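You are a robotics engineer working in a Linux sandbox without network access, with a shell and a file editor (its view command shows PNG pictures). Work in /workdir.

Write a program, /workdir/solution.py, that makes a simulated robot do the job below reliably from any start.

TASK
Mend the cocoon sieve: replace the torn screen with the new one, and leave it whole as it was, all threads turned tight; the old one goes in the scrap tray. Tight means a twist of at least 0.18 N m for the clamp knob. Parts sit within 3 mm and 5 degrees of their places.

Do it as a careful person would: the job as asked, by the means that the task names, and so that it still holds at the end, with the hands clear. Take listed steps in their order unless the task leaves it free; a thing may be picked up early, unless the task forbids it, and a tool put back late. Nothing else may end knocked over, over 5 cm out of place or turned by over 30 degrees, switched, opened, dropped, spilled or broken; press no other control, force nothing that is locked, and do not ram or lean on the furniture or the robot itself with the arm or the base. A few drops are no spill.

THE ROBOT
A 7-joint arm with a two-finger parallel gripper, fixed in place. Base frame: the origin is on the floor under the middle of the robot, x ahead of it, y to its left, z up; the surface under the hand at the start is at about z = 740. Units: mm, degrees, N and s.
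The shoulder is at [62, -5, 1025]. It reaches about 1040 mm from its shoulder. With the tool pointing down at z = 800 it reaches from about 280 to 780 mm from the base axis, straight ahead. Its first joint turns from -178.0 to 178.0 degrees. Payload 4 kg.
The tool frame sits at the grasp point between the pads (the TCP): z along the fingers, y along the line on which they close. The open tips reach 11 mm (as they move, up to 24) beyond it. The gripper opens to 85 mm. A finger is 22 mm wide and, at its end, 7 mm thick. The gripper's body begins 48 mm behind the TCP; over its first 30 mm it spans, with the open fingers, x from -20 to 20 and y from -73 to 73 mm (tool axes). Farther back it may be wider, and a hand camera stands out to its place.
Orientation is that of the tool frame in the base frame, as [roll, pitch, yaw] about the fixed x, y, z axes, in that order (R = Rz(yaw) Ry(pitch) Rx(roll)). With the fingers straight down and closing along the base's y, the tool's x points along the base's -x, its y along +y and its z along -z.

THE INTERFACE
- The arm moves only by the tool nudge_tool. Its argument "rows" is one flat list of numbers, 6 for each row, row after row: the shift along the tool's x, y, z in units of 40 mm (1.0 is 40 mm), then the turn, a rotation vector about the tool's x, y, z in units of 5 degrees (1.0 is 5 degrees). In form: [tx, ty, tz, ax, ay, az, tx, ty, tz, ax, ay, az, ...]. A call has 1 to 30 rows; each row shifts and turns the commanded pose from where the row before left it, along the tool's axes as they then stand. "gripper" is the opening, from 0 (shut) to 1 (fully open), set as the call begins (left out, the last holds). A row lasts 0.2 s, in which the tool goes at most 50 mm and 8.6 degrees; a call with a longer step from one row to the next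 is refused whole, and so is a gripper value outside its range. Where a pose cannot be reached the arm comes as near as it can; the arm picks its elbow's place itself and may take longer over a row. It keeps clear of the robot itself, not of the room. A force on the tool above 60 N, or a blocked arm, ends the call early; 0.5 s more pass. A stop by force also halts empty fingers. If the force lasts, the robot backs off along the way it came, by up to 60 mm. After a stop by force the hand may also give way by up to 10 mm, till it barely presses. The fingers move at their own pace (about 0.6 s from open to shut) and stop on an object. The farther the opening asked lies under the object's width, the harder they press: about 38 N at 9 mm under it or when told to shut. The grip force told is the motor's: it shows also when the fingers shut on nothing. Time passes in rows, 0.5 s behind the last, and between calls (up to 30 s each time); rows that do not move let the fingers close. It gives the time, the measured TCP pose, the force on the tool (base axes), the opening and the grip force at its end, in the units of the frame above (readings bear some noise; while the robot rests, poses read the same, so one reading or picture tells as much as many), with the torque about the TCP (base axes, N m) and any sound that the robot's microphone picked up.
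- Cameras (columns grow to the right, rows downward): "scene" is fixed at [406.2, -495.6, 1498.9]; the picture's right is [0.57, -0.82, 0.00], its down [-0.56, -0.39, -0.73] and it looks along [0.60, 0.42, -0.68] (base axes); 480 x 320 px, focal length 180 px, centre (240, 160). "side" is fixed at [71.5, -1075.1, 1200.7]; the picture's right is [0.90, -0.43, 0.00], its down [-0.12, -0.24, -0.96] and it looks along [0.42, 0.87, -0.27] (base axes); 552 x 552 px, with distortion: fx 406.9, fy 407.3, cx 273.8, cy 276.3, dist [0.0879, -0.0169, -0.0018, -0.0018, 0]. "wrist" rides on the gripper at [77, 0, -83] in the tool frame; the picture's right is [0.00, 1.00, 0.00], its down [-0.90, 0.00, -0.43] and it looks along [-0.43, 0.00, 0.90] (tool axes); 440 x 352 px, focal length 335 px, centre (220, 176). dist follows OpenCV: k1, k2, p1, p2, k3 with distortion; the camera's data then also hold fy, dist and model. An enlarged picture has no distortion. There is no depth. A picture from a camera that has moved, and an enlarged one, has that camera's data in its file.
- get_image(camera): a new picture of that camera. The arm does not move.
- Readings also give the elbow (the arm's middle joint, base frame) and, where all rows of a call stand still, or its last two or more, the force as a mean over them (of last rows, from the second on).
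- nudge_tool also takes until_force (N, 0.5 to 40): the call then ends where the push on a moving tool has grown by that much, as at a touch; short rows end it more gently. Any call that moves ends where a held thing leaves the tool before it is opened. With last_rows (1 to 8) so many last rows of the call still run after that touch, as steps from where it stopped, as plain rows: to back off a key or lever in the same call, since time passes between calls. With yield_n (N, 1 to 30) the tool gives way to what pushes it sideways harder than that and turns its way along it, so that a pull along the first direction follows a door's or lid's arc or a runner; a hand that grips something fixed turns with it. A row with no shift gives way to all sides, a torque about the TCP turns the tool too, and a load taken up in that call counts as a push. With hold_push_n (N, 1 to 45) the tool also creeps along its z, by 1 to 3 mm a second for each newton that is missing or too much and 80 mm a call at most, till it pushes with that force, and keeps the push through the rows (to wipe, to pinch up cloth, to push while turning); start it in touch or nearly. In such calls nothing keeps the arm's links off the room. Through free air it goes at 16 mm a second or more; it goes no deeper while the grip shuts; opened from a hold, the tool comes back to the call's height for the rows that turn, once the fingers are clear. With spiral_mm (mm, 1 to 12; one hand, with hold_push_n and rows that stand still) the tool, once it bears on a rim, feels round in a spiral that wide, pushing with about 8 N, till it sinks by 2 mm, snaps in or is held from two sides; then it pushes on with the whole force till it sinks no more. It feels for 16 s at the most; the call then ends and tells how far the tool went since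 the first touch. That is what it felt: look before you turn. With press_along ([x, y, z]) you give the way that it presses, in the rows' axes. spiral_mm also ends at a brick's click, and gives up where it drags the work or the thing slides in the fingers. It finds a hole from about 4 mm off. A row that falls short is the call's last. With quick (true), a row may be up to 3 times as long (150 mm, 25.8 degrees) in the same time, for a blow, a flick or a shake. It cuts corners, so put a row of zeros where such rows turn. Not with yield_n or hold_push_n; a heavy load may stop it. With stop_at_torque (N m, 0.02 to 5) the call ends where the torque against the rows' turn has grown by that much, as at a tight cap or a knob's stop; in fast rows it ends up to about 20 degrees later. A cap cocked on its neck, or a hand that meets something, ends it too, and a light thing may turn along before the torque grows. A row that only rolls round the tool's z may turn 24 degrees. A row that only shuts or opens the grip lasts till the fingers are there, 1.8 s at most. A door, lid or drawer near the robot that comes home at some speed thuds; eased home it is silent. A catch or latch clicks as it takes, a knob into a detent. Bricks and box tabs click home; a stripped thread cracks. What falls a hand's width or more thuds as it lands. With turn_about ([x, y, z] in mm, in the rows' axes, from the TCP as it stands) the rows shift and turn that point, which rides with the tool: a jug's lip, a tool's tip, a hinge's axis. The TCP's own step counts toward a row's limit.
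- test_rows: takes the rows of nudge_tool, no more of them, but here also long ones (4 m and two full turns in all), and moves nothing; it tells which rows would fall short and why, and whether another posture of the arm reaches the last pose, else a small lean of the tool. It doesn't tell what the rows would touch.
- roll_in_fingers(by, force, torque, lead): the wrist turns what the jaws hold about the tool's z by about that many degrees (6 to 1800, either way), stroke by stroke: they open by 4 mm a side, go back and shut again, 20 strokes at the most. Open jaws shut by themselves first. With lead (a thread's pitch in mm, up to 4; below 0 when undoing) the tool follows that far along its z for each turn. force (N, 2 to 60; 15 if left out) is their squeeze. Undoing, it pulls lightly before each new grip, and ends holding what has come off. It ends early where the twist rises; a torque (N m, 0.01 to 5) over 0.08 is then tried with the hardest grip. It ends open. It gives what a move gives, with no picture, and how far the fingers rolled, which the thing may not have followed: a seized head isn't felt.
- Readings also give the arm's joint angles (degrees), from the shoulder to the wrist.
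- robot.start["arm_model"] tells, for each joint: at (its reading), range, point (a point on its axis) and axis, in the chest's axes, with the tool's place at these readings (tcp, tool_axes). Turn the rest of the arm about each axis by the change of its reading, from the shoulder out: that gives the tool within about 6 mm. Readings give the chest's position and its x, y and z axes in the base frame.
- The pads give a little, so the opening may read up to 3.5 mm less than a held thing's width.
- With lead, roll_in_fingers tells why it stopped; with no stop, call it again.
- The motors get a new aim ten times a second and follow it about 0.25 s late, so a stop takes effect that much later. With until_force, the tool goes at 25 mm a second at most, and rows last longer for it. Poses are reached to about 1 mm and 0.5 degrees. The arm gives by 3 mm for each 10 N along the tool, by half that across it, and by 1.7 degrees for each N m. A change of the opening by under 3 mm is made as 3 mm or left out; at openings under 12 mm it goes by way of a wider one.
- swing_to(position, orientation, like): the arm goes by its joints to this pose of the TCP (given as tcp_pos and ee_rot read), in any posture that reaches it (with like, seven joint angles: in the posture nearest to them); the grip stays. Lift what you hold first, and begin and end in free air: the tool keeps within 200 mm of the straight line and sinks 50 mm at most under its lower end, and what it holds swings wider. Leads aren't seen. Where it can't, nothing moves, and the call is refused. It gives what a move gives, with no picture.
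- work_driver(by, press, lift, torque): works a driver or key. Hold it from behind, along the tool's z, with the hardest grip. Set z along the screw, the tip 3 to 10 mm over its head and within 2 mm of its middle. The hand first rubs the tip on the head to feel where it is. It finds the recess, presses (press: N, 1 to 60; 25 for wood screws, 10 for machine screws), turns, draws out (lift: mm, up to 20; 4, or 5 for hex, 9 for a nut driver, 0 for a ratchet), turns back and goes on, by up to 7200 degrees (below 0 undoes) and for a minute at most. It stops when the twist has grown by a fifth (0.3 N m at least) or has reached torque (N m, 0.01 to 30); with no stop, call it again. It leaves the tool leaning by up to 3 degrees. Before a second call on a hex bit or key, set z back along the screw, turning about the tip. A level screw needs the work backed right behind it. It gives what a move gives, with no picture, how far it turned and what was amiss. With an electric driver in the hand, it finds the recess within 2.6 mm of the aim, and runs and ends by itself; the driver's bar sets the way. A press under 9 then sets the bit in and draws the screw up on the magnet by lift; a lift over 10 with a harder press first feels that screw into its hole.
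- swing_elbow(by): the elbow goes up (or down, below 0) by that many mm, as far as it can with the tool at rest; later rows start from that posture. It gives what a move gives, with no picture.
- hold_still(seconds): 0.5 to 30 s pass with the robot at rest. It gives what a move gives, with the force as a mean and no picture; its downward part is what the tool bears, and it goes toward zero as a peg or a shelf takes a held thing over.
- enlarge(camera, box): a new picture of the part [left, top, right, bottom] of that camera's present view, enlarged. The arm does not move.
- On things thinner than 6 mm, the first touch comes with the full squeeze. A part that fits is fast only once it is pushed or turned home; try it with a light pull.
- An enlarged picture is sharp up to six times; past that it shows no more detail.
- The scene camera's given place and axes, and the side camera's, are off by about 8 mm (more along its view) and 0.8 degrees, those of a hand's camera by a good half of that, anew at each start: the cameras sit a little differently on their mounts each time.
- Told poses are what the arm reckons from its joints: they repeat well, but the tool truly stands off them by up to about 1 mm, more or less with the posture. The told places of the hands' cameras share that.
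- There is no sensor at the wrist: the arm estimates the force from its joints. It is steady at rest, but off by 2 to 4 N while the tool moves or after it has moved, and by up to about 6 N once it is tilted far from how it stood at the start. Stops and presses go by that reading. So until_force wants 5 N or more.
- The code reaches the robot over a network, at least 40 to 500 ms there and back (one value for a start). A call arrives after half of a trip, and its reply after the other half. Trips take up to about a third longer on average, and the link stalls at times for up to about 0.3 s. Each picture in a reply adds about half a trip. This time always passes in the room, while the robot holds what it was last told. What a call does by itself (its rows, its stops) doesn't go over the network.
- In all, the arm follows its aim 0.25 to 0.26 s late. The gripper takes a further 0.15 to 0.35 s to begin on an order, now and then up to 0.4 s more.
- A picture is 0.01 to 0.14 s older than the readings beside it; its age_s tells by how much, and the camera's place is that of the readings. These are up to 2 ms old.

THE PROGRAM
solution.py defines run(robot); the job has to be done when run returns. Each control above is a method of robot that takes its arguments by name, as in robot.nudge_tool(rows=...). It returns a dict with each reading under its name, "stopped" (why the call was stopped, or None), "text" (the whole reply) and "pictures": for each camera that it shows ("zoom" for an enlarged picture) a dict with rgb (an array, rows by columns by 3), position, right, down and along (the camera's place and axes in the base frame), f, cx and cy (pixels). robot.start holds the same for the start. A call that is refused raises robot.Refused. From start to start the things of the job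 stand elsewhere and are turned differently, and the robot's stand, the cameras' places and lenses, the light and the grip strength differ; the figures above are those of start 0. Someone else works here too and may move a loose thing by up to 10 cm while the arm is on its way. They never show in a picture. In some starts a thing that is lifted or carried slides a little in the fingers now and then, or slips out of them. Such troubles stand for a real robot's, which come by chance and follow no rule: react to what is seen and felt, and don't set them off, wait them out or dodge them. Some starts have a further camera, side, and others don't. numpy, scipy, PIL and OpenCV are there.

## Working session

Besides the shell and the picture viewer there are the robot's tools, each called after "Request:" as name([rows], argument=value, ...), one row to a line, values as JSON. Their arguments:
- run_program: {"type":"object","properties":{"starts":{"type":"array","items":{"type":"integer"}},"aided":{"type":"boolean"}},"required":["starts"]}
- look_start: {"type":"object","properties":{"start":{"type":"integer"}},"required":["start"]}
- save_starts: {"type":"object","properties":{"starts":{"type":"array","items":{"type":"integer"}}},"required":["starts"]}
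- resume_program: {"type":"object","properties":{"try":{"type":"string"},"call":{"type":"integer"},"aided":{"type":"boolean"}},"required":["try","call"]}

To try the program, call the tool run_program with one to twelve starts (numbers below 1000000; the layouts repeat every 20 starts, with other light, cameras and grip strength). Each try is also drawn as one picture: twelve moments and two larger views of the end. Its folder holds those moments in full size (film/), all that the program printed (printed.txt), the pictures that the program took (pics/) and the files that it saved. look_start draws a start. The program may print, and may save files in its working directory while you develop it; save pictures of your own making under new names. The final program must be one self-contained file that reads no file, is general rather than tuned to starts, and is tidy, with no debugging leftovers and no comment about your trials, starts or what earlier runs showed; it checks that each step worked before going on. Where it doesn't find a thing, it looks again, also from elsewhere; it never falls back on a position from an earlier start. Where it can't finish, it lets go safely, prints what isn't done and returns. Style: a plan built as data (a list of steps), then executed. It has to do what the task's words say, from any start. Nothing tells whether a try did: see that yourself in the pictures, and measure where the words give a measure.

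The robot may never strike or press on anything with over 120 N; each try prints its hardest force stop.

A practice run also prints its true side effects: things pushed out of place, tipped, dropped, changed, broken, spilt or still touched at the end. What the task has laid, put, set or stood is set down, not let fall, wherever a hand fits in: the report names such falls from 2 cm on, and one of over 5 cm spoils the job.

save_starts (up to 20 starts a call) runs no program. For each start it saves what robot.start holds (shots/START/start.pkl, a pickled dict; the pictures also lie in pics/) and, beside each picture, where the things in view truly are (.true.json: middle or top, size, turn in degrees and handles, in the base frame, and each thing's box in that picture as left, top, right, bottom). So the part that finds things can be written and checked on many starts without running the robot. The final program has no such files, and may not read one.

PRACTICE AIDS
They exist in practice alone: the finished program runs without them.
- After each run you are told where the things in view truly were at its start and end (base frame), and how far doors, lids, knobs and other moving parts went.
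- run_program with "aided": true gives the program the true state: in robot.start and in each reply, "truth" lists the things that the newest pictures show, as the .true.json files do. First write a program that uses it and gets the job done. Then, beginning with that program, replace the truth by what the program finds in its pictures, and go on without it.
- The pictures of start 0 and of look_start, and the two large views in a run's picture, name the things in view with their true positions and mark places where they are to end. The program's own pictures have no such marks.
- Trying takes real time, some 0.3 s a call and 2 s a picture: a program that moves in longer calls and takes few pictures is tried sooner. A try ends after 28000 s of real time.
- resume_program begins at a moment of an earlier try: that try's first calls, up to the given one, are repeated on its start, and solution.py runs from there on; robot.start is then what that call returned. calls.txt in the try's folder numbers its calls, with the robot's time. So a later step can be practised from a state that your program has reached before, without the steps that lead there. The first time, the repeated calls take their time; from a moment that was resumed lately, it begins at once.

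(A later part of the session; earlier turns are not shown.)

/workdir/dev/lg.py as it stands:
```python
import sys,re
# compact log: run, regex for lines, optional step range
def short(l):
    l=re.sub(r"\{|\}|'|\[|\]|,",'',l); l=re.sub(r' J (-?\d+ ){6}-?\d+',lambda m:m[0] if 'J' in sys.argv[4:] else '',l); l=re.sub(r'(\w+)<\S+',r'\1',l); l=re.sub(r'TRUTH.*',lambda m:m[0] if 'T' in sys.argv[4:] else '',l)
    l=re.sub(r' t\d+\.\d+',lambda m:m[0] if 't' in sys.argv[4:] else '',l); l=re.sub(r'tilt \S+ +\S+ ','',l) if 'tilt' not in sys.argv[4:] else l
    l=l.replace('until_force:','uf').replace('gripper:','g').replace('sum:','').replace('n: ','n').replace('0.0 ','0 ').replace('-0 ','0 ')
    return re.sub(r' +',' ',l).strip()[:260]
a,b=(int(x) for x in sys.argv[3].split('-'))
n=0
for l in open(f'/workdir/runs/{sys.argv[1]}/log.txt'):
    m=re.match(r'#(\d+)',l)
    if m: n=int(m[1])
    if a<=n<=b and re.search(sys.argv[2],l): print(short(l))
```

```bash
cd /workdir && python3 dev/lg.py 070_start293 '.' 0-80 J | cut -c1-230
```

```text
==== step 0 after call 0 survey
#1 n1 0 0 0 0 0 0 428.2 92.1 1135.1 -180 0.1 -180 F -0.2 0.3 0.2 M -0.06 -0.01 0 w 85.1 J -37 28 -85 79 28 98 137
#2 swing_to position477.0812565993796 104.31036005197646 1220 orientation180 -17 14.025261654967473 like: 14.025261654967473 5 0 72 0 86 0 476.6 104.2 1220.3 179.8 -17.1 14.2 F 1.1 -0.1 -0.9 M -0.39 0.08 0.11 w 85.1 J 9 5 -6 72 1 
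#3 survey n1 0 0 0 0 0 0 476.6 104.3 1220 179.8 -17.0 14.2 F 1.1 -0.1 -0.8 M -0.39 0.08 0.11 w 85.1 J 9 5 -6 72 1 86 0
#4 survey swing_to position477.05538561606915 104.41387372496857 1220 orientation180 -17 14.039478689804072 like: 14.039478689804072 5 0 72 0 86 0 476.6 104.3 1220 179.8 -17.0 14.2 F 1.1 -0.1 -0.9 M -0.39 0.07 0.1 w 85.1 J 9 5 -6 
#5 travel g 85 n5 -5.3 -164.6 -2.0 6.6 0 -20.9 408.3 253.4 1221.1 -180 -17.2 35.9 F 0.8 -1.0 0.9 M -0.22 -0.04 0.16 w 85.1 J 21 5 -17 72 2 86 -2
#6 pic0 look
#7 travel g 85 n7 -11.2 255.2 -3.7 -10.2 -0.2 32.4 490 14.3 1220.6 179.9 -16.9 2.0 F 1.9 -1.3 0.5 M -0.08 0.15 0.19 w 85.1 J 2 5 0 72 0 86 0
#8 pic1 look
#9 travel g 85 n7 -11.0 254.4 -2.6 -9.9 0.1 32.6 424.4 -227.2 1220.1 179.8 -17.0 -31.8 F 1.5 -1.3 0.8 M 0.11 0.04 0.05 w 85.1 J -18 4 16 73 -2 86 2
#10 pic2 look
#11 travel g 85 n7 -10.2 255.2 -2.5 -9.9 0 32.7 233.8 -391.4 1220.6 -180 -17.1 -66.1 F 0.8 -1.9 0.2 M 0.29 0.03 0.12 w 85.1 J -37 4 33 73 -3 86 3
#12 pic3 look
#13 travel g 85 n4 117.2 -70.9 57.5 3.2 12.0 -7.4 356.3 -476.4 1209.5 180 -28.7 -58.2 F 1.8 -1.7 0.6 M 0.22 0.06 0.06 w 85.1 J -33 15 36 68 -13 71 9
#14 pic4 look
#15 travel g 85 n7 -8.2 -255.0 -4.7 12.6 0.2 -22.9 533.4 -297.6 1209.2 179.8 -29.1 -32.1 F 2.4 -1.7 -0.2 M 0.13 0.21 0.01 w 85.1 J -14 14 25 69 -9 70 6
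#16 pic5 look
#17 travel g 85 n7 -6.1 -255.0 -4.5 12.7 -0.1 -22.8 616.1 -57.8 1209.2 179.4 -29.1 -5.9 F 0 -1.2 -0.9 M -0.1 -0.27 0.13 w 85.1 J 4 13 13 69 -4 69 3
#18 pic6 look
#19 travel g 85 n7 -6.1 -253.5 -5.4 13.0 0 -22.7 585.3 190.9 1212.0 -179.9 -29.2 20 F 2.5 -2.4 0.7 M 0.18 0.06 0.25 w 85.1 J 21 13 1 68 -1 70 1
#20 pic7 look
spot sieve 345. 57. 881. yaw 42.00 s 0.80
spot sieve 345. 57. 881. yaw 42.00 s 0.79
spot new screen 705. -375. 762. yaw 87.00 s 0.85
spot scrap tray 618. -3. 775. yaw 99.00 s 0.91
==== step 1 after call 20 touch_table
#21 travel g 0 n15 -287.3 198.0 335.0 -2.4 -29.3 8.4 424.8 -60.3 805.5 179.8 0.1 11.4 F 1.8 -0.9 -1.6 M 0.01 0.08 0.15 w 0 J -2 30 10 120 -10 30 30
#22 touch_table uf 6.0 n10 1.3 -0.1 37.5 0.2 0.1 0.1 426.3 -59.3 767.7 179.8 0.2 11.4 F 0.2 -1.0 2.2 M -0.08 -0.09 0.14 w 0 J -3 36 8 121 -11 24 31
#23 touch_table uf 6.0 n29 -0.4 0.6 28.7 0.2 0.2 0.1 426.9 -60.3 764.1 -179.8 0.3 11.4 F 1.7 0.3 1.6 M -0.43 0.16 0.14 w 0 J -4 37 8 121 -11 24 32 STOP stopped in row 6: the force on the tool changed by as much as was asked; the c
==== step 2 after call 23 calibrate
#24 travel g 85 n22 -128.3 2.1 -256.5 0.2 0.6 135.1 298.4 79.0 1020.8 -179.6 0 -123.9 F 2.8 -2.3 -0.6 M 0.28 0.36 -0.03 w 85.1 J 25 -6 6 117 1 69 -143
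#25 pic8 look
#26 travel g 85 n3 -18.3 -100.7 44.9 -0.4 0 0 392.9 38.5 975.1 179.3 -0.2 -123.6 F 0.5 -0.7 1.3 M -0.09 0 0.14 w 85.1 J 17 9 13 111 -2 61 -127
#27 pic9 look
#28 travel g 85 n12 -53.3 6.8 -45.1 0.6 0.4 -89.9 377.6 95.8 1021.2 179.9 -0.6 -33.5 F -0.5 -2.1 -1.3 M 0.45 -0.17 0.16 w 85.1 J 17 5 0 106 0 69 -51
#29 pic10 look
#30 travel g 85 n3 -17.6 100 45.2 0 -0.6 0.1 307.5 21.8 975.0 -179.9 0.2 -34.1 F 0.7 -2.5 -0.8 M 0.22 0.02 0.08 w 85.1 J 10 -3 6 124 0 59 -39
#31 pic11 look
#32 travel g 85 n12 76.2 -2.2 -45.9 -0.2 0.1 -90.4 390.9 34.8 1020.6 -179.7 0.3 56.7 F 0 -1.0 -0.8 M 0.07 -0.12 0.14 w 85.1 J 9 6 4 106 0 69 51
#33 pic12 look
#34 travel g 85 n3 -17.8 -101.1 45.0 -0.2 0.1 0.4 296.7 76.5 976.1 179.9 -0.1 55.9 F 1.2 -2.5 0.6 M 0.32 -0.1 0.15 w 85.1 J 15 -3 -2 124 0 59 38
#35 pic13 look
#36 travel g 85 n12 -50.9 5.5 -45.6 0.3 -0.1 -90.3 310.8 19.2 1022.5 179.9 -0.2 146.6 F -0.2 -0.8 -0.6 M -0.01 -0.1 0.06 w 85.1 J 21 -6 15 117 2 69 140
#37 pic14 look
#38 travel g 85 n3 -18.4 99.7 46.5 0.1 -0.2 0.2 381.3 90.8 974.6 -179.8 0.2 145.9 F 1.1 -1.2 -0.1 M 0.19 0.09 0.05 w 85.1 J 25 8 11 112 -1 60 132
#39 pic15 look
spot clamp frame 339.35 49.35 866.1 yaw 42.00 s 0.57
fit clamp frame 339.38 49.21 866.44 yaw 41.04 q 0.85
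spot clamp frame 339.35 47.35 866.1 yaw 42.00 s 0.40
fit clamp frame 338.94 48.8 866.27 yaw 40.92 q 0.83
spot clamp frame 347.35 53.35 866.1 yaw 42.00 s 0.65
fit clamp frame 346.83 53.96 866.08 yaw 41.04 tilt 0.37 -0.02 q 0.81
spot clamp frame 345.35 53.35 866.1 yaw 42.00 s 0.62
fit clamp frame 345.89 54.39 866.66 yaw 41.02 tilt 0.04 -0.33 q 0.88
spot clamp frame 341.35 61.35 866.1 yaw 42.00 s 0.63
fit clamp frame 341.34 61.59 866.73 yaw 41.07 q 0.82
spot clamp frame 341.35 61.35 866.1 yaw 42.00 s 0.49
fit clamp frame 341.06 61.29 865.84 yaw 41.00 q 0.84
spot clamp frame 333.35 57.35 866.1 yaw 42.00 s 0.60
fit clamp frame 333.48 56.27 866.21 yaw 41.04 q 0.80
spot clamp frame 335.35 57.35 866.1 yaw 42.00 s 0.47
fit clamp frame 333.4 56.33 867.94 yaw 40.94 q 0.77
calibrate 340.09 55.19 866.09 yaw 40.71 mount 2.19 5.08 -2.27 0.02 0.07 0.38
spot clamp frame 340.44 55.55 866.09 yaw 40.71 s 0.58
fit clamp frame 340.12 55.27 866. yaw 40.71 tilt 0. -0. q 0.85
spot clamp frame 340.44 55.55 866.09 yaw 40.71 s 0.41
fit clamp frame 340.25 55.3 866.21 yaw 40.77 tilt 0. -0. q 0.83
spot clamp frame 340.44 53.55 866.09 yaw 40.71 s 0.68
fit clamp frame 340.32 55.01 866.1 yaw 40.73 q 0.81
spot clamp frame 340.44 55.55 866.09 yaw 40.71 s 0.63
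fit clamp frame 339.96 55.29 866.2 yaw 40.74 q 0.88
spot clamp frame 340.44 55.55 866.09 yaw 40.71 s 0.64
fit clamp frame 340.36 55.32 866.07 yaw 40.69 q 0.80
spot clamp frame 340.44 55.55 866.09 yaw 40.71 s 0.49
fit clamp frame 339.88 54.98 865.83 yaw 40.67 tilt 0. -0. q 0.85
spot clamp frame 338.44 55.55 866.09 yaw 40.71 s 0.64
fit clamp frame 339.93 55.39 866.18 yaw 40.69 q 0.79
spot clamp frame 340.44 55.55 866.09 yaw 40.71 s 0.46
fit clamp frame 340.09 55.08 866.03 yaw 40.70 q 0.83
calibrate 340.1 55.19 866.08 yaw 40.70 mount 2.25 5.06 -2.3 0.01 0.06 0.39
==== step 3 after call 39 draw_in
==== step 4 after call 39 fetch new screen
==== step 5 after call 39 unscrew first clamp knob
#40 travel g 44 n2 -8.5 37.3 27.3 -0.1 0.2 7.7 409.6 116.6 947.5 179.9 0.2 138.3 F 1.4 -1.9 1.5 M 0.33 -0.07 0.12 w 44.5 J 27 15 10 109 -3 56 123
#41 pic16 look
#42 travel g 44 n23 0 0.3 0.1 0.4 -0.1 180 410.3 115.9 947.0 179.8 0.1 -42.0 F 1.3 -1.0 1.3 M -0.06 0.04 0.17 w 44.5 J 54 18 46 110 -15 58 -43
#43 pic17 look
spot first clamp knob 412.8 114.04 884.1 yaw 40.70 s 0.94
fit first clamp knob 409.78 116.71 879.09 yaw 40.70 q 1.00
fit first clamp knob 410.45 115.87 881.03 yaw 40.70 q 0.92
gauge rise -0.07
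#44 reach_for n2 -0.1 0.1 34.0 0.1 0.1 -0.1 410.1 117.3 913.6 179.9 0.1 -41.8 F 0.7 -1.5 1.4 M 0.15 0.03 0.16 w 44.5 J 53 22 45 113 -19 53 -40
#45 reach_for uf 6.0 n7 1.2 0.8 20.4 0.1 0.1 -0.1 410.4 115.5 892.7 179.8 0.1 -41.4 F 1.7 -0.8 0.5 M -0.06 0.08 0.12 w 44.5 J 51 24 44 115 -21 50 -37
#46 clasp g 0 n1 0 0 0 0 0 0 410.5 115.4 892.9 179.8 0.1 -41.3 F 1.7 -0.9 0.3 M -0.03 0.04 0.14 w 27.5 J 51 24 44 115 -21 50 -37
#47 wind roll_in_fingers by: -720 lead: -1.0 force: 30 410.7 116.2 895.1 -179.1 -0.3 138.5 F 0.1 -1.0 1.0 M -0.13 -0.11 0.04 w 41.3 J -20 30 -53 112 30 54 90 fingers rolled: -720 strokes: 5
#48 wind n1 0 0 -0.2 -0.9 -0.3 0 410.4 115.8 895.1 -180 -0.2 138.5 F 0.6 -1.4 0.4 M -0.09 0.03 0.12 w 41.3 J -20 30 -54 113 30 53 90
#49 wind roll_in_fingers by: -720 lead: -1.0 force: 30 411.1 115.7 897.6 -179.5 -0.1 138.1 F 0 -0.9 -0.1 M 0.01 -0.19 0.08 w 41.3 J -20 30 -54 112 30 54 89 fingers rolled: -720 strokes: 6
#50 wind n1 0 0 0 -0.5 -0.1 0 410.8 115.4 897.6 -180 -0.1 138.1 F 1.4 -1.9 0.5 M 0.15 0.06 0.11 w 41.3 J -20 30 -54 112 30 53 90
#51 wind roll_in_fingers by: -720 lead: -1.0 force: 30 411.1 115.9 899.7 -179.5 0.1 138.1 F 1.4 -0.9 -0.2 M 0.05 0.14 0.17 w 41.3 J -21 30 -55 112 31 54 88 fingers rolled: -720 strokes: 6
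#52 wind n1 0 0 0 -0.5 0.1 0 411.0 116.0 899.7 179.9 0.2 138.1 F 0.6 -2.5 -0.5 M 0.35 0.02 0.19 w 41.3 J -21 30 -55 112 31 54 89
#53 clasp g 0 n1 0 0 0 0 0 0 411.0 115.8 899.8 179.9 0.2 138.1 F 0.9 -2.7 -0.1 M 0.34 0.11 0.2 w 26.9 J -21 30 -55 112 31 54 89
#54 comes_off uf 8 n3 0 0 -3.0 0 0 0 411.0 115.8 899.8 179.9 0.2 138.1 F 1.3 -2.7 -0.3 M 0.36 0.21 0.2 w 26.9 J -21 30 -55 112 31 54 89 STOP stopped in row 3: the force on the tool changed by as much as was asked; the commanded po
#55 comes_off uf 8 n3 0 0 3.0 0 0 0 411.0 115.8 899.8 179.9 0.2 138.1 F 1.6 -2.7 -0.2 M 0.35 0.2 0.21 w 26.9 J -21 30 -55 112 31 54 89 STOP stopped in row 3: the force on the tool changed by as much as was asked; the commanded pos
tug rise 0.00
#56 wind roll_in_fingers by: -720 lead: -1.0 force: 30 410.9 116.0 905.2 180 0.1 -112.0 F -0.3 -1.2 -0.1 M 0.01 -0.07 0.2 w 26.9 J -31 54 -90 111 56 77 172 STOP it has come off its thread and is still held fingers rolled: -110 str
#57 unscrew g 0 n1 0 0 0 0 0 0 411.0 115.9 905.3 180 0.1 -112.0 F -0.3 -1.3 -0.1 M 0.02 -0.05 0.2 w 26.9 J -31 54 -90 111 56 77 172
#58 lift uf 8 n3 0 0 -15.0 0 0 0 411.1 115.4 920.5 180 0 -112.0 F 1.3 0 -2.1 M -0.15 0.1 0.09 w 26.9 J -32 55 -94 110 56 82 171
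#59 travel n30 -55.0 -11.6 -24.6 0 0 231.1 469.8 23.7 944.4 -179.8 0 17.1 F 1.1 -0.5 -0.6 M -0.19 0.06 0.18 w 26.9 J -25 25 -39 101 18 60 -3
#60 travel n7 2.9 11.4 132.8 0 0 23.9 473.8 12.9 811.2 179.9 0.1 -6.7 F 1.9 -0.7 1.7 M 0.06 0.22 0.11 w 26.9 J -16 36 -25 110 24 39 -31
#61 set_down uf 6.0 n9 0.3 0.8 40.9 0.1 0.1 0.3 474.5 12.5 770.8 -179.7 -0.1 -7.2 F 0.3 -1.1 3.3 M 0.1 -0.13 0.16 w 26.9 J -14 41 -22 112 26 32 -33
#62 set_down uf 5 n6 -0.4 0.6 5.0 -0.3 -0.1 -0.2 474.0 12.4 767.8 -179.9 0 -6.9 F 1.6 -1.2 3.9 M 0.05 0.1 0.19 w 26.9 J -13 41 -21 112 27 32 -33
#63 let_go g 44 n1 0 0 0 0 0 0 473.9 12.4 767.8 -180 0.1 -6.9 F 2.7 -0.9 0.2 M -0.1 0.28 0.14 w 44.2 J -13 41 -21 112 27 32 -33
#64 let_go n2 -0.1 0 -30 0 0 0 473.4 11.7 795.6 -180 0 -6.9 F 1.9 -1.3 0.2 M 0 0.11 0.15 w 44.2 J -15 38 -23 111 24 36 -31
#65 travel g 44 n2 0.6 -0.4 -41.7 0 0 0.1 474.6 12.3 837.7 -180 0 -6.9 F 1.5 -1.2 -0.2 M 0.04 0.16 0.15 w 44.2 J -17 33 -26 109 21 42 -28
#66 pic18 look
spot first clamp knob 474.2 12.2 755.1 yaw -7.00 s 0.92
fit first clamp knob 474.61 12.43 754.97 yaw -7.00 tilt 0. -0. q 0.97
==== step 6 after call 66 unscrew second clamp knob
#67 travel g 44 n19 -111.9 -119.8 -109.7 -0.1 -0.1 -125.4 268.8 -4.1 947.4 179.8 0.2 118.5 F 1.6 -0.2 0.5 M -0.09 0.07 0.16 w 44.2 J -57 -8 -48 131 -8 54 132
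#68 pic19 look
#69 travel g 44 n23 -0.1 0.6 0 0.4 -0.2 180 270 -5.0 947.5 179.6 0 -61.9 F 0.9 -2.0 0.7 M 0.18 0.09 -0.03 w 44.2 J -106 -38 -62 131 -34 73 -1
#70 pic20 look
spot second clamp knob 269.8 -7.26 884.1 yaw 40.70 s 0.94
fit second clamp knob 269.15 -4.37 879.88 yaw 40.70 q 0.96
fit second clamp knob 269.48 -5.02 881.41 yaw 40.70 q 0.83
gauge rise 0.31
#71 reach_for n2 -0.5 0.2 33.9 0.4 0.1 -0.4 268.5 -5.1 914.0 -180 0 -61.2 F 0.3 -0.6 0.9 M 0 -0.05 0.29 w 44.2 J -109 -37 -68 135 -38 66 3
#72 reach_for uf 6.0 n7 0.4 -0.9 20.4 0 0 0.3 269.5 -5.0 892.9 -180 -0.1 -61.7 F 0.4 -1.4 2.5 M 0.12 0 0.17 w 44.2 J -113 -38 -73 138 -42 62 5
#73 clasp g 0 n1 0 0 0 0 0 0 269.1 -5.1 893.0 179.8 -0.1 -61.8 F -1.2 -4.2 2.2 M 0.29 0.08 0.11 w 27.2 J -113 -38 -73 138 -42 62 5
#74 wind roll_in_fingers by: -720 lead: -1.0 force: 30 268.6 -5.0 895.7 179.3 0.5 118.3 F 2.8 -1.6 -0.2 M 0.12 0.33 0.18 w 41.3 J -115 -5 -105 138 -7 40 133 fingers rolled: -720 strokes: 5
#75 wind n1 0 0 0 0.7 0.5 0 268.9 -5.0 895.7 179.9 0.2 118.3 F 1.1 -1.1 1.0 M 0.11 0.02 0.2 w 41.3 J -116 -6 -106 138 -8 41 135
#76 wind roll_in_fingers by: -720 lead: -1.0 force: 30 268.6 -4.4 897.1 179.8 0.6 117.9 F 0.8 -2.1 0.4 M 0.26 0.1 0.18 w 41.3 J -114 -4 -105 138 -6 41 132 fingers rolled: -720 strokes: 5
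#77 wind n1 0 0 0 0.2 0.6 0 268.9 -4.4 897.2 179.9 0.1 117.9 F 1.2 -1.3 -0.3 M 0.12 0.12 0.09 w 41.3 J -116 -5 -106 138 -8 41 134
#78 wind roll_in_fingers by: -720 lead: -1.0 force: 30 268.9 -5.1 900 -180 0.5 118.0 F 1.4 -1.6 -0.2 M 0.13 0.15 0.13 w 41.3 J -114 -4 -105 137 -6 42 131 fingers rolled: -720 strokes: 5
#79 wind n1 0 0 0 0 0.5 0 268.9 -5.1 900 -179.8 0 118.0 F 0 -0.8 0.4 M 0.06 -0.08 0.24 w 41.3 J -115 -5 -105 137 -7 42 133
#80 clasp g 0 n1 0 0 0 0 0 0 268.9 -5.2 900 -179.8 0.1 118.0 F 0.1 -0.7 0.5 M 0.06 -0.09 0.25 w 27.2 J -115 -5 -105 137 -7 42 133
```

```bash
cd /workdir && cat src/a_head.py src/d_arm.py src/e_grasp.py
```

```text
"""Mend the cocoon sieve: swap its torn screen for the new one and clamp it up again.

Lengths are in mm and angles in degrees. Poses are 4 x 4 matrices in the base frame.
A part's own frame sits in the middle of its top face, with x along its length.
"""
from contextlib import suppress
from dataclasses import dataclass
from functools import cached_property
from typing import Callable

import cv2
import numpy as np
from scipy.optimize import least_squares
from scipy.spatial.transform import Rotation

inv = np.linalg.inv
norm = np.linalg.norm


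class Trouble(Exception):
    """A step did not work."""


# ---------------------------------------------------------------- geometry

def shift(x=0.0, y=0.0, z=0.0):
    pose = np.eye(4)
    pose[:3, 3] = x, y, z
    return pose


def turn(axis, angle):
    pose = np.eye(4)
    pose[:3, :3] = Rotation.from_euler(axis, angle, degrees=True).as_matrix()
    return pose


def flat(x, y, z, yaw):
    return shift(x, y, z) @ turn("z", yaw)


def nudged(change):
    """The pose for a shift and a rotation vector."""
    pose = shift(*change[:3])
    pose[:3, :3] = Rotation.from_rotvec(change[3:], degrees=True).as_matrix()
    return pose


def change_of(pose):
    """The shift and the rotation vector of a pose."""
    return np.r_[pose[:3, 3], Rotation.from_matrix(pose[:3, :3]).as_rotvec(degrees=True)]


def carry(pose, points):
    return np.asarray(points, float) @ pose[:3, :3].T + pose[:3, 3]


def yaw_of(pose):
    return np.degrees(np.arctan2(pose[1, 0], pose[0, 0]))


def wrap(angle, period=360.0):
    return (angle + period / 2) % period - period / 2


def grid(*axes):
    return np.stack(np.meshgrid(*axes, indexing="ij"), -1)


# ---------------------------------------------------------------- moving

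DOWN = turn("x", 180)       # fingers down, with the camera toward the heading


def hand(position, heading, lean=0.0):
    """A pose of the tool. A lean swings the finger tips toward the camera's side."""
    return flat(*position, heading) @ DOWN @ turn("y", lean)


def heading_of(tool):
    return np.degrees(np.arctan2(tool[0, 1], -tool[1, 1]))


class Arm:
    """Moves the tool to poses of the base frame."""

    def __init__(self, robot):
        self.robot = robot
        self.take_in(robot.start)
        model = robot.start["arm_model"]
        base, shoulder, _, elbow, _, wrist, _ = np.array(model["point"])
        self.shoulder = np.r_[base[:2], shoulder[2]] + robot.start["chest position"]
        upper, lower, bend = norm(elbow - shoulder), norm(wrist - elbow), np.radians(model["range"][3][1])
        self.stretched, self.folded = upper + lower, np.hypot(upper + lower * np.cos(bend), lower * np.sin(bend))
        self.hand_length = norm(model["tcp"] - wrist)

    def take_in(self, reading):
        self.reading, self.opening = reading, reading["width"]
        self.pose = shift(*reading["tcp_pos"]) @ turn("xyz", reading["ee_rot"])

    @property
    def twist(self):
        """How far the upper arm or the forearm is turned from the posture with the elbow over the shoulder."""
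        return max(abs(self.reading["joint angles"][joint]) for joint in (2, 4))

    def polar(self, point):
        """Distance and bearing of a point from the first joint's axis."""
        x, y = point[:2] - self.shoulder[:2]
        return np.hypot(x, y), np.degrees(np.arctan2(y, x))

    def point(self, distance, bearing, height):
        return carry(flat(*self.shoulder[:2], height, bearing), [distance, 0, 0])

    def wrist_roll(self, tool):
        """The last joint's angle at this pose, with the elbow up."""
        return wrap(heading_of(tool) - self.polar(tool[:3, 3])[1])

    def leeway(self, tool):
        """How far the wrist can still go out from the shoulder, and in toward it."""
        wrist = carry(tool, [0, 0, -self.hand_length])
        reach = norm(wrist - self.shoulder)
        return self.stretched - reach, min(reach - self.folded, self.polar(wrist)[0] - 130)

    def call(self, name, **arguments):
        try:
            self.take_in(getattr(self.robot, name)(**arguments))
        except self.robot.Refused as refusal:
            raise Trouble(f"the arm refused a move ({refusal})") from None
        return self.reading["stopped"]

    def way(self, goals, step):
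        """Poses from here through the goals, round the base and within the range of the wrist."""
        stations = []
        for tool in (self.pose, *goals):
            upright = hand(tool[:3, 3], heading_of(tool))
            stations.append(np.r_[self.polar(tool[:3, 3]), tool[2, 3], self.wrist_roll(tool),
                                  change_of(inv(upright) @ tool)[3:]])
        here, last_joint = stations[0], self.reading["joint angles"][6]
        here[3] = last_joint + wrap(here[3] - last_joint)
        poses = [self.pose]
        for station in stations[1:]:
            change = station - here
            if abs(wrap(change[3])) < 10:
                change[3] = wrap(change[3])
            length = norm([change[0], np.radians(change[1]) * max(here[0], station[0]), change[2]])
            count = int(max(1, np.ceil(length / step), np.ceil(norm([change[1] + change[3], *change[4:]]) / 8)))
            poses += [hand(self.point(*at[:3]), at[1] + at[3]) @ nudged(np.r_[0, 0, 0, at[4:]])
                      for at in here + np.linspace(0, 1, count + 1)[1:, None] * change]
            here = here + change
        return poses

    def send(self, steps, **options):
        """Run steps of the tool, in mm and degrees. Returns why the arm stopped early, if it did."""
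        rows = np.array(steps, float) / [40, 40, 40, 5, 5, 5]
        for first in range(0, len(rows), 30):
            if stopped := self.call("nudge_tool", rows=rows[first:first + 30].ravel().tolist(), **options):
                return stopped
        return None

    def try_go(self, *goals, step=40.0, **options):
        at, *poses = self.way(goals, step)
        steps = []
        for pose in poses:      # the arm takes tenths, so what is rounded off goes into the next step
            steps.append(np.round(change_of(inv(at) @ pose), 1))
            at = at @ nudged(steps[-1])
        return self.send(steps, **options)

    def go(self, *goals, **options):
        if stopped := self.try_go(*goals, **options):
            raise Trouble(f"the arm was stopped ({stopped})")
        if norm(self.pose[:3, 3] - goals[-1][:3, 3]) > 8:
            raise Trouble("the arm fell short of its goal")

    def feel(self, goal, step=3.0, force=6.0, **options):
        """Go slowly until something is met. Returns how much of the way was left."""
        met = self.try_go(goal, step=step, until_force=force, **options)
        return norm(self.pose[:3, 3] - goal[:3, 3]) if met else 0.0

    def drag(self, goal):
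        """Go against a drag, making up for what the arm gives, and then ease off. Returns whether the way was free."""
        lead = np.eye(4)
        for _ in range(6):
            if self.try_go(goal, step=5, until_force=25):
                return False
            lead = lead @ inv(self.pose) @ goal
            if norm((goal - self.pose)[:3, 3]) < 0.8:
                break
        self.try_go(self.pose @ inv(lead), step=5)
        return True

    def centre(self, aim, reach):
        """Nudge the tool to each side of where it was last sent, then set it in the middle of the room that it had.

        Returns that pose and the room's width.
        """
        ends = []
        for step in np.array([(0, 1), (0, -2), (1, 1), (-2, 0)]) * reach:
            count = int(np.ceil(norm(step) / 1.2))
            self.send([np.r_[step / count, 0, 0, 0, 0]] * count)
            ends.append(carry(inv(aim), self.pose[:3, 3])[:2])
        middle = (np.max(ends, 0) + np.min(ends, 0)) / 2
        self.send([np.r_[middle + [reach, 0], 0, 0, 0, 0]])
        return aim @ shift(*middle), np.ptp(ends, axis=0).max()

    def raised(self, tool, height):
        """The pose lifted to this height, and moved in or out if it were beyond reach there."""
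        tool = shift(0, 0, max(0.0, height - tool[2, 3])) @ tool
        bearing = self.polar(tool[:3, 3])[1]
        outward = self.point(5, bearing, 0) - self.point(0, bearing, 0)
        for _ in range(60):
            out, back = self.leeway(tool)
            if out < 12 or back < 6:
                tool = shift(*np.sign(out - back) * outward) @ tool
        return tool

    def travel(self, goal, height, **options):
        """Go up to this height, across, and down to the goal."""
        up, over = self.raised(self.pose, height), self.raised(goal, height)
        straight = norm(up - over) < 45 and norm(up[:3, :3] - over[:3, :3]) < 0.1
        needed = [] if straight else [one for one, end in ((up, self.pose), (over, goal)) if norm(one - end) > 3]
        self.go(*needed, goal, **options)

    def straighten(self, height):
        """Rise to this height, with the elbow over the shoulder. The tool keeps its tilt if the arm won't turn it."""
        self.go(self.raised(self.pose, height - 150))
        bearing, rolled = float(self.polar(self.pose[:3, 3])[1]), float(self.wrist_roll(self.pose))
        for orientation, roll in (([180, -17, bearing], 0), (self.reading["ee_rot"], rolled)):
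            with suppress(Trouble):
                self.call("swing_to", position=self.point(430, bearing, height).tolist(),
                          orientation=list(orientation), like=[bearing, 5, 0, 72, 0, 86, roll])
                return

    def roll(self, angle):
        """Turn the upright tool clockwise. Returns the twist that it then meets."""
        self.send([[0, 0, 0, 0, 0, angle]])
        return self.reading["moment"][2]

    def tug(self, length):
        """Pull the upright tool lightly upward and let it back. Returns how far it rose."""
        low = self.pose[2, 3]
        self.send([[0, 0, -1, 0, 0, 0]] * length, until_force=8)
        rise = self.pose[2, 3] - low
        self.send([[0, 0, 1, 0, 0, 0]] * length, until_force=8)
        return rise

    def grip(self, opening):
        self.send([np.zeros(6)], gripper=opening / 85)
        return self.opening


# ---------------------------------------------------------------- grasps

LEANS = 0, 20, 40, 55, 65


def hand_points(opening):
    """Points all over the outside of the gripper, its camera and the wrist, in the tool's frame."""
    gap = opening / 2
    boxes = [(-11, 11, gap + 8, 0, 24), (-16, 16, gap + 26, -25, 0), (-20, 20, gap + 34, -60, -25),
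             (-15, 15, gap / 4 + 63, -95, -55), (55, 105, 25, -115, -60)]
    drums = [(46, height) for height in range(-190, -60, 25)] + [(50, height) for height in range(-350, -220, 40)]
    return np.vstack([grid(np.linspace(back, front, 3), np.linspace(-side, side, 5), np.linspace(top, end, 4))
                      .reshape(-1, 3) for back, front, side, top, end in boxes]
                     + [np.c_[circle(0, radius, 16)[:, :2], np.full(16, height)] for radius, height in drums])


@dataclass(frozen=True, eq=False)
class Grasp:
    tool: np.ndarray        # the tool's pose in the part's frame
    thickness: float
    lean: float = 0.0

    @property
    def opening(self):
        return self.thickness + 16

    @property
    def hover(self):
        """Where the tool looks at the part from, far enough back to see a screen's end."""
        return shift(0, 0, 70) @ self.tool @ shift(-90 if self.thickness == WALL and not self.lean else 0)

    @cached_property
    def sweep(self):
        """The middle of the grip, and points of the hand on its way there from that look, in the part's frame."""
        points = np.vstack([[0, 0, tip_reach(self.thickness)], hand_points(self.opening)])
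        return np.vstack([carry(tool, points) for tool in (self.tool, (self.tool + self.hover) / 2, self.hover)])


def grasp_at(x, y, depth, heading, thickness, lean):
    """A pinch whose finger tips reach this deep under the top face, at x and y."""
    reach, slant = tip_reach(thickness), np.radians(lean)
    tips = hand([x, y, 11 * abs(np.sin(slant)) - depth], heading, lean)
    return Grasp(tips @ shift(0, 0, -reach), thickness, lean)


def wall_grasps(lean=0.0, along=18.0):
    """Pinches of a long wall. The camera then sees the nearer lug."""
    return [grasp_at(end * along, side * (BODY_Y - WALL / 2), 13.0, 90 - 90 * end, WALL, lean)
            for end in (1, -1) for side in (1, -1)]


def lug_grasps(lean):
    """Pinches of a lug and the short wall behind it."""
    thickness, aside = LUG_X - BODY_X + WALL, 8 * np.sin(np.radians(lean))
    return [grasp_at(end * (LUG_X - thickness / 2), side * aside, 13.5, side * 90, thickness, lean)
            for end in (1, -1) for side in (1, -1)]


def knob_grasp(heading, lean=0.0):
    return grasp_at(0, 0, 11.0, heading, 2 * KNOB_R, lean)


def grasps_of(part, leaning=False):
    if part in KNOBS:       # a knob that lies close to the sieve is taken with the camera leaning away from it
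        leans = LEANS + (-20, -30) if leaning else (0,)
        return [knob_grasp(heading, lean) for heading in range(0, 360, 15) for lean in leans]
    return [grasp for lean in (LEANS if leaning else (0,))
            for grasp in wall_grasps(lean) + (lug_grasps(lean) if lean else [])]
```

```bash
cd /workdir && cat src/g_job.py
```

```text
# ---------------------------------------------------------------- the job

PITCH, THREAD = 1.0, 6.0                    # a knob's pitch, and the length that it runs on its stud
SNUG, TIGHT, FIRM = 0.2, 0.29, 0.33         # N m as read: a knob is on its seat, is tight, needs no more
UNDO, DO_UP = -60, 60                       # the wrist's roll at which a stroke begins
CATCH = 60                                  # a turn that lets a knob catch its thread
WINDS = 6                                   # runs of strokes, of two turns each, that a knob is given at the most
TRIES = 6


class Job(Bench):
    """The steps of the repair. Each takes up the work from wherever a mishap left it."""

    # ---- gripping and letting go

    def reach_for(self, part, tool):
        """From above a part, lower the open fingers round it."""
        self.arm.go(shift(0, 0, 20) @ tool, step=25)
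        if self.arm.feel(tool) > 3:
            raise Trouble(f"the fingers met something on the way to the {part.name}")

    def clasp(self, part, grasp):
        if abs(self.arm.grip(0) - grasp.thickness) > 4:
            raise Trouble(f"the fingers missed the {part.name}")
        self.held, self.grasp, self.in_hand = part, grasp, inv(grasp.tool)

    def check_grip(self):
        if self.arm.opening < self.grasp.thickness - 4:
            raise Trouble(f"the {self.held.name} has left the fingers")

    def look_over(self, part, grasp, radius=20):
        """Hover over a grasp and see just where the part is."""
        self.travel(self.place_of(part) @ grasp.hover, gripper=grasp.opening / 85)
        return self.locate(part, radius)

    def take(self, part, grasp):
        """Go to a part, see where it is and grip it."""
        tool = self.look_over(part, grasp) @ grasp.tool
        self.reach_for(part, tool)
        self.clasp(part, grasp)
        self.in_hand = shift(*carry(inv(self.arm.pose), tool[:3, 3]) * [1, 0, 1]) @ inv(grasp.tool)

    def lift(self, height):
        part = self.held
        if self.arm.feel(shift(0, 0, height) @ self.arm.pose, step=5, force=8):
            raise Trouble(f"the {part.name} does not lift")
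        if part in self.fitted:
            self.fitted.remove(part)
        self.loose.pop(part, None)

    def check_hold(self):
        """See just how the held part sits in the fingers."""
        part, view = self.held, self.look()
        give = np.array([4, 0.3, 0.5, 0, 0, 0] if part in KNOBS else [4, 0.5, 3, 0.02, 0.1, 0.3])
        pose, agreement = max((self.eye.fit(part, [view], view.tool @ self.in_hand, give, spans)
                               for spans in ((4, 2, 1.5), (16, 8, 4, 2, 1.5))), key=lambda fit: fit[1])
        if agreement < 0.5 or norm((pose - view.tool @ self.in_hand)[:3, 3]) > 2.5:
            raise Trouble(f"the {part.name} has slid in the fingers")
        self.in_hand = inv(view.tool) @ pose

    def let_go(self):
        self.arm.grip(self.grasp.opening)
        self.held = None
        self.arm.try_go(shift(0, 0, 30) @ self.arm.pose, step=15)

    def set_down(self, pose):
        """Lower the held part to this pose, till what is under it takes its weight."""
        part, tool = self.held, pose @ inv(self.in_hand)
        self.travel(shift(0, 0, 45) @ tool)
        near = shift(0, 0, 3) @ tool        # a screen that hangs askew touches early, and swings level under a push
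        if self.arm.feel(near, step=5) > 8 and self.arm.feel(near, force=18) > 18:
            raise Trouble(f"something is in the way of the {part.name}")
        if not self.arm.reading["stopped"]:
            self.arm.feel(shift(0, 0, -1.5) @ tool, step=1, force=5)
        self.loose[part] = pose
        self.let_go()
        self.look_over(part, self.grasp)

    def park(self):
        """Lay the held part on the table. A knob leaves the large places to the screens that come after it."""
        kept = {}
        if self.held in KNOBS and TORN in self.fitted:
            for part in (FRAME, YELLOW, GREEN):
                kept[part] = self.find_room(part, self.best_grasp(part, wall_grasps()), self.seat(part), kept)
        self.set_down(self.find_room(self.held, self.grasp, self.arm.pose @ self.in_hand, kept))

    def pick_up(self, part, *goals, leaning=False):
        """Take a part from the table, in a grasp that will also do at its goal."""
        self.take(part, self.best_grasp(part, grasps_of(part, leaning), *goals))
        self.lift(30)

    def fetch(self, part):
        """Move a part to where the upright hand can take it, unless it lies so already."""
        if self.strains(grasps_of(part), self.loose[part], self.seat(part)).min() == np.inf:
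            self.pick_up(part, leaning=True)
            self.park()
            self.arm.straighten(self.table + HIGH)

    # ---- the sieve as a whole

    def slide_sieve(self, goal):
        """Slide the closed sieve along the table to this pose."""
        way = [shift(*share * (goal - self.pan)[:3, 3]) @ self.pan for share in np.linspace(0.25, 1, 4)]
        if np.any([footprint(pose, PAN.half, 0) & self.taken(self.loose, 0) for pose in way]):
            raise Trouble("something lies in the sieve's way")
        move = goal @ inv(self.pan)
        grasps = [grasp for grasp in wall_grasps() if min(self.arm.leeway(move @ self.seat(FRAME) @ grasp.tool)) > 10]
        self.take(FRAME, self.best_grasp(FRAME, grasps))
        self.held = None
        free = self.arm.drag(goal @ inv(self.pan) @ self.arm.pose)
        self.note(FRAME, self.arm.pose @ self.in_hand)
        self.let_go()
        self.look_over(FRAME, self.grasp)
        if not free:
            raise Trouble("the sieve does not slide")

    def draw_in(self):
        """Draw the sieve nearer if the hand cannot stand upright over both knobs."""
        inward = self.arm.point(-1, self.arm.polar(self.pan[:3, 3])[1], 0) - self.arm.point(0, 0, 0)
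        shifts = [shift(*length * inward) for length in range(0, 500, 5)]
        spare = np.array([min(self.arm.leeway(one @ self.seat(knob) @ knob_grasp(0).tool)[0] for knob in KNOBS)
                          for one in shifts])
        if spare[0] < 28:
            self.slide_sieve(shifts[np.argmax(spare > 40)] @ self.pan)

    def put_back(self):
        """Slide the sieve back to where it stood, if the work has moved it."""
        self.look_over(FRAME, self.best_grasp(FRAME, wall_grasps()))
        aim = self.home
        for _ in range(3):
            if apart(self.pan, self.home) > 2:
                self.slide_sieve(aim)
                aim = self.home @ inv(self.pan) @ aim       # what a slide falls short by goes into the next
        if apart(self.pan, self.home) > 20:
            raise Trouble("the sieve is not back in its place")

    # ---- knobs

    def over_knob(self, knob, roll):
        """The tool's pose that grips a knob which is screwed home, with the wrist rolled so far."""
        seat = self.seat(knob)
        return seat @ knob_grasp(self.arm.polar(seat[:3, 3])[1] + roll - yaw_of(seat)).tool

    def gauge(self, knob, roll):
        """See a knob on its stud from two sides. Returns the tool's pose to grip it, and its height over its seat."""
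        views, seat = [], self.seat(knob)
        for one in (roll - 180 * np.sign(roll), roll):
            self.travel(shift(0, 0, 54) @ self.over_knob(knob, one), gripper=(2 * KNOB_R + 16) / 85)
            views.append(self.look())
        first = self.sight(knob, views[-1:], shift(0, 0, THREAD / 2) @ seat, give=LEVEL * [1, 1, 10, 0, 0, 0])
        pose, agreement = self.eye.fit(knob, views, seat if first is None else first,
                                       np.array([5, 5, 5, 0, 0, 0]), (14, 7, 3, 1.5))
        if agreement < 0.5:
            raise Trouble(f"the {knob.name} is not where it should be")
        offset = pose[:3, 3] - seat[:3, 3]
        return shift(*offset) @ self.over_knob(knob, roll), offset[2]

    def wind(self, knob, sense, **options):
        """Give the knob between the fingers two turns along its thread. Returns why that ended early, if it did."""
        stopped = self.arm.call("roll_in_fingers", by=sense * 720, lead=sense * PITCH, **options)
        self.check_grip()
        if not stopped:     # keep the hand upright, with its finger tips on the knob and off the frame
            x, y, z = self.arm.pose[:3, 3]
            seated = self.over_knob(knob, 0)[2, 3]
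            self.arm.go(hand([x, y, np.clip(z, seated + 2, seated + THREAD + 1)], heading_of(self.arm.pose)))
        return stopped

    def comes_off(self, knob):
        """Undo a knob some way. Returns whether it is then held free of its thread."""
        self.wind(knob, -1, force=30)
        if self.arm.opening < self.grasp.thickness + 4:     # the strokes end shut when they feel it come off
            return True
        if self.arm.pose[2, 3] < self.over_knob(knob, 0)[2, 3] + THREAD - 1:
            return False
        self.clasp(knob, knob_grasp(0))                     # they can miss that, so try it with a light pull
        return self.arm.tug(3) > 2

    def unscrew(self, knob):
        """Undo a knob till it comes off its stud, and lay it on the table."""
        if knob in self.loose:
            return
        self.draw_in()
        self.reach_for(knob, self.gauge(knob, UNDO)[0])
        self.clasp(knob, knob_grasp(0))
        if not any(self.comes_off(knob) for _ in range(WINDS)):
            raise Trouble(f"the {knob.name} has not come off")
        self.arm.grip(0)
        self.lift(15)
        self.park()

    def set_on_stud(self, knob):
        """Bring a knob from the table to the start of its thread."""
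        self.fetch(knob)
        self.pick_up(knob)
        self.in_hand = self.in_hand @ self.grasp.tool @ inv(knob_grasp(0).tool)
        self.grasp = knob_grasp(0)
        heading = heading_of(self.over_knob(knob, DO_UP))
        across = heading + wrap(yaw_of(self.pan) + 90 - heading, 180)      # so that both ends of the frame show
        self.travel(hand(self.seat(FRAME)[:3, 3] + [0, 0, 115], across))
        self.locate(FRAME)
        tool = self.over_knob(knob, DO_UP + CATCH)
        self.travel(shift(0, 0, STUD_PIN + 15) @ tool)
        self.check_hold()
        start = shift(0, 0, THREAD) @ tool @ inv(self.in_hand @ self.grasp.tool)
        self.arm.feel(shift(0, 0, 2) @ start, step=1.5)
        for search in ({}, {"spiral_mm": 3}):
            if self.arm.pose[2, 3] > start[2, 3] + 4:
                self.arm.send(np.zeros((5, 6)), hold_push_n=8, **search)
                self.arm.send([[0, 0, -2, 0, 0, 0]] * 2, until_force=12)
        aim, play = self.arm.centre(self.arm.pose, 2.5)
        if play > 3.5:
            raise Trouble(f"the {knob.name} does not go onto its stud")
        start[:2, 3] = aim[:2, 3]
        self.arm.feel(shift(0, 0, -1) @ start, step=1.5)
        self.fitted.append(knob)

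    def catch_thread(self, knob):
        """Turn a knob that sits loose on its stud, without letting go, till a light pull no longer lifts it."""
        for _ in range(3):
            self.arm.send([[0, 0, 0, 0, 0, CATCH / 4]] * 4)
            if self.arm.tug(3) < 1.5:
                return
        raise Trouble(f"the {knob.name} does not catch its thread")

    def screw_on(self, knob):
        """Run a knob down its stud till it is snug."""
        self.draw_in()
        if knob in self.fitted:
            self.reach_for(knob, self.gauge(knob, DO_UP)[0])
            self.clasp(knob, knob_grasp(0))
        else:
            self.set_on_stud(knob)
            self.catch_thread(knob)
        if not any(self.wind(knob, 1, force=20, torque=SNUG) for _ in range(WINDS)):
            raise Trouble(f"the {knob.name} does not follow its thread")
        self.let_go()
        if self.gauge(knob, DO_UP)[1] > 1.5:
            raise Trouble(f"the {knob.name} is not home")

    def turn_home(self, knob):
        """Give a snug knob up to a quarter turn in small steps. Returns the twist that it bore, as read at rest."""
        self.reach_for(knob, self.gauge(knob, -10)[0])
        idle, twists, borne = np.mean([self.arm.roll(-10) for _ in range(6)]), [], 0.0
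        self.clasp(knob, knob_grasp(0))
        while len(twists) < 45 and borne < FIRM:
            twists.append(self.arm.roll(2) - idle)
            self.check_grip()
            borne = max(borne, sum(twists[-5:]) / 5)
        self.let_go()
        return borne

    def tighten(self, knob):
        """Tighten a knob. The other has to be on, or the screens would tip instead of being clamped."""
        for _ in range(3):
            if knob in self.fitted and self.turn_home(knob) > TIGHT:
                return
            self.screw_on(knob)
        raise Trouble(f"the {knob.name} does not come tight")

    # ---- screens

    def wiggle_down(self, tool, depth):
        """Sink in strokes to all sides through the pose where a screen meets a step of the studs. Returns the aim."""
        strokes = [shift(*carry(turn("z", 157.5 * index), [2.5, 0, height])) @ tool
                   for index, height in enumerate(np.arange(1.0, -3.3, -0.35))]
        aim = shift(0, 0, -depth) @ tool
        for _ in range(3):
            self.arm.go(shift(0, 0, 3) @ tool, *strokes, aim, step=1.6, until_force=20)
            if self.arm.pose[2, 3] < aim[2, 3] + 1:
                return aim
        raise Trouble(f"the {self.held.name} does not go onto the studs")

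    def slip_on(self, part):
        """Wiggle the held screen onto the studs' pins, centre it on them by feel, and lower it onto its seat."""
        tips = shift(0, 0, STUD_TOP + part.height - seat_height(part))
        # The camera sees only one end, so touch the pins beside the holes first: that shows if the other has sagged.
        beside = tips @ self.seat(part) @ shift(0, -9 * np.sign(self.grasp.tool[1, 3])) @ inv(self.in_hand)
        self.travel(shift(0, 0, 30) @ beside)
        if self.arm.feel(beside, step=4) > 6:
            raise Trouble(f"the {part.name} has slid in the fingers")
        self.arm.go(shift(0, 0, 15) @ beside)
        self.check_hold()
        tool = self.seat(part) @ inv(self.in_hand)
        middle, play = self.arm.centre(self.wiggle_down(tips @ tool, 7), 3.5)
        if play > 4.3:
            raise Trouble(f"the {part.name} does not go onto the studs")
        tool[:2, 3] = middle[:2, 3]
        self.wiggle_down(shift(0, 0, -STUD_PIN) @ tips @ tool, 5)
        self.arm.feel(shift(0, 0, -1.5) @ tool, step=4, force=12)
        high = (self.arm.pose - tool)[2, 3]     # it may be down all the same, if it has shifted in the fingers
        if high > 12 or high > 3 and self.sight(part, [self.look()], self.seat(part), 6) is None:
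            raise Trouble(f"the {part.name} sticks on the studs")

    def take_off(self, part):
        self.take(part, self.best_grasp(part, wall_grasps()))
        self.lift(STUD_TOP + part.height - seat_height(part) + 8)

    def remove(self, part):
        """Lift the frame or a screen off the studs and lay it on the table."""
        if part in self.fitted:
            self.take_off(part)
            self.park()

    def scrap(self, part):
        """Lay a screen in the scrap tray."""
        def place(end=0):
            return self.loose[TRAY] @ flat(0, 0, TRAY_FLOOR + part.height - TRAY.height, end)

        def in_tray():
            return part in self.loose and np.all(abs(carry(inv(place()), self.loose[part][:3, 3])[:2]) < 30)

        self.overlook(TRAY)
        if in_tray():
            return
        if part in self.fitted:
            self.take_off(part)
            if min(self.strain(place(end), self.grasp) for end in (0, 180)) == np.inf:
                self.park()
        if not self.held:
            self.pick_up(part, same_way(place(), self.loose[part]), leaning=True)
        self.set_down(min(place(0), place(180), key=lambda pose: self.strain(pose, self.grasp)))
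        self.overlook(TRAY)
        if not in_tray():
            raise Trouble(f"the {part.name} is not in the tray")

    def put_on(self, part):
        """Lower a screen or the frame over the studs onto the sieve."""
        if part not in self.fitted:
            self.fetch(part)
            self.pick_up(part, self.seat(part))
            beside = self.seat(part) @ self.grasp.tool @ shift(5, 125 * np.sign(self.in_hand[1, 3]))
            self.travel(self.arm.raised(beside, self.table + CLEAR))    # the camera sees the sieve past the screen
            self.check_hold()
            self.locate(self.top)
            self.slip_on(part)
            self.fitted.append(part)
            self.let_go()
        self.look_over(part, self.grasp)

    # ---- mishaps

    def seek(self, part, last):
        """Find out whether a part that was lost at this pose is on its studs. If not, it counts as loose."""
        seat, seen = self.seat(part), None
        off = norm((last - seat)[:2, 3])
        with suppress(Trouble):
            if part in KNOBS and off < 80:      # it may have dragged the sieve along
                self.survey()
                self.gauge(part, 90)
                seen = seat
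            elif off < 30:
                self.loose[part] = seat
                seen = self.look_over(part, self.grasp, 45)
        self.loose[part] = last if seen is None else seen
        if seen is not None and apart(seen, seat) < 10:
            del self.loose[part]
            self.fitted.append(part)
        elif seen is not None:                  # it lies on the sieve, beside the studs
            self.pick_up(part)
            self.park()

    def free_hand(self):
        """Lay down what the hand still holds, or find out whether what it lost lies on its seat."""
        part = self.held
        if part is None:
            if self.arm.reading["grasp_force"] > 1:
                self.arm.grip(min(self.arm.opening + 16, 85))
        elif abs(self.arm.grip(0) - self.grasp.thickness) > 4:
            last = self.arm.pose @ self.in_hand
            self.held = None
            self.fitted = [other for other in self.fitted if other is not part]
            self.loose.pop(part, None)
            self.seek(part, last)
        elif part in self.fitted or part in self.loose:
            over = (self.arm.pose @ self.in_hand - self.place_of(part))[2, 3]
            self.arm.feel(shift(0, 0, -over - 1.5) @ self.arm.pose)
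            self.let_go()
        elif self.arm.feel(self.arm.raised(self.arm.pose, self.table + CLEAR), step=5, force=20):
            raise Trouble(f"the {part.name} does not lift")
        else:
            self.park()

    def attempt(self, step, *parts):
        """Do a step. After a mishap, free the hand, look over the table and go at it again."""
        for count in range(TRIES):
            try:
                if count:
                    self.free_hand()
                    self.survey()
                elif self.arm.twist > 40:
                    self.arm.straighten(self.table + HIGH)
                step(self, *parts)
                return True
            except Trouble as trouble:
                print(f"Trouble: {trouble}.")
        return False

    def stand_clear(self):
        self.arm.go(self.arm.raised(self.arm.pose, self.table + CLEAR + 80))

    def give_up(self):
        """Put down what the hand holds, right under it if there is no better place, and stand clear."""
        with suppress(Trouble):
            self.free_hand()
        with suppress(Trouble):
            if self.held:
                self.arm.feel(shift(0, 0, self.table - self.arm.pose[2, 3]) @ self.arm.pose, step=5)
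                self.let_go()
            self.stand_clear()


PLAN = [
    (Job.survey,), (Job.touch_table,), (Job.calibrate,), (Job.draw_in,), (Job.fetch, NEW),
    (Job.unscrew, KNOBS[0]), (Job.unscrew, KNOBS[1]),
    (Job.remove, FRAME), (Job.remove, YELLOW), (Job.remove, GREEN), (Job.scrap, TORN),
    (Job.put_on, NEW), (Job.put_on, GREEN), (Job.put_on, YELLOW), (Job.put_on, FRAME),
    (Job.screw_on, KNOBS[0]), (Job.screw_on, KNOBS[1]), (Job.tighten, KNOBS[1]), (Job.tighten, KNOBS[0]),
    (Job.put_back,), (Job.stand_clear,),
]


def describe(step, *parts):
    return " ".join([step.__name__.replace("_", " "), *(part.name for part in parts)])


def run(robot):
    job = Job(robot)
    for index, step in enumerate(PLAN):
        if not job.attempt(*step):
            job.give_up()
            print("Not done:", ", ".join(describe(*left) for left in PLAN[index:]))
            return
    print("The sieve is mended.")
```

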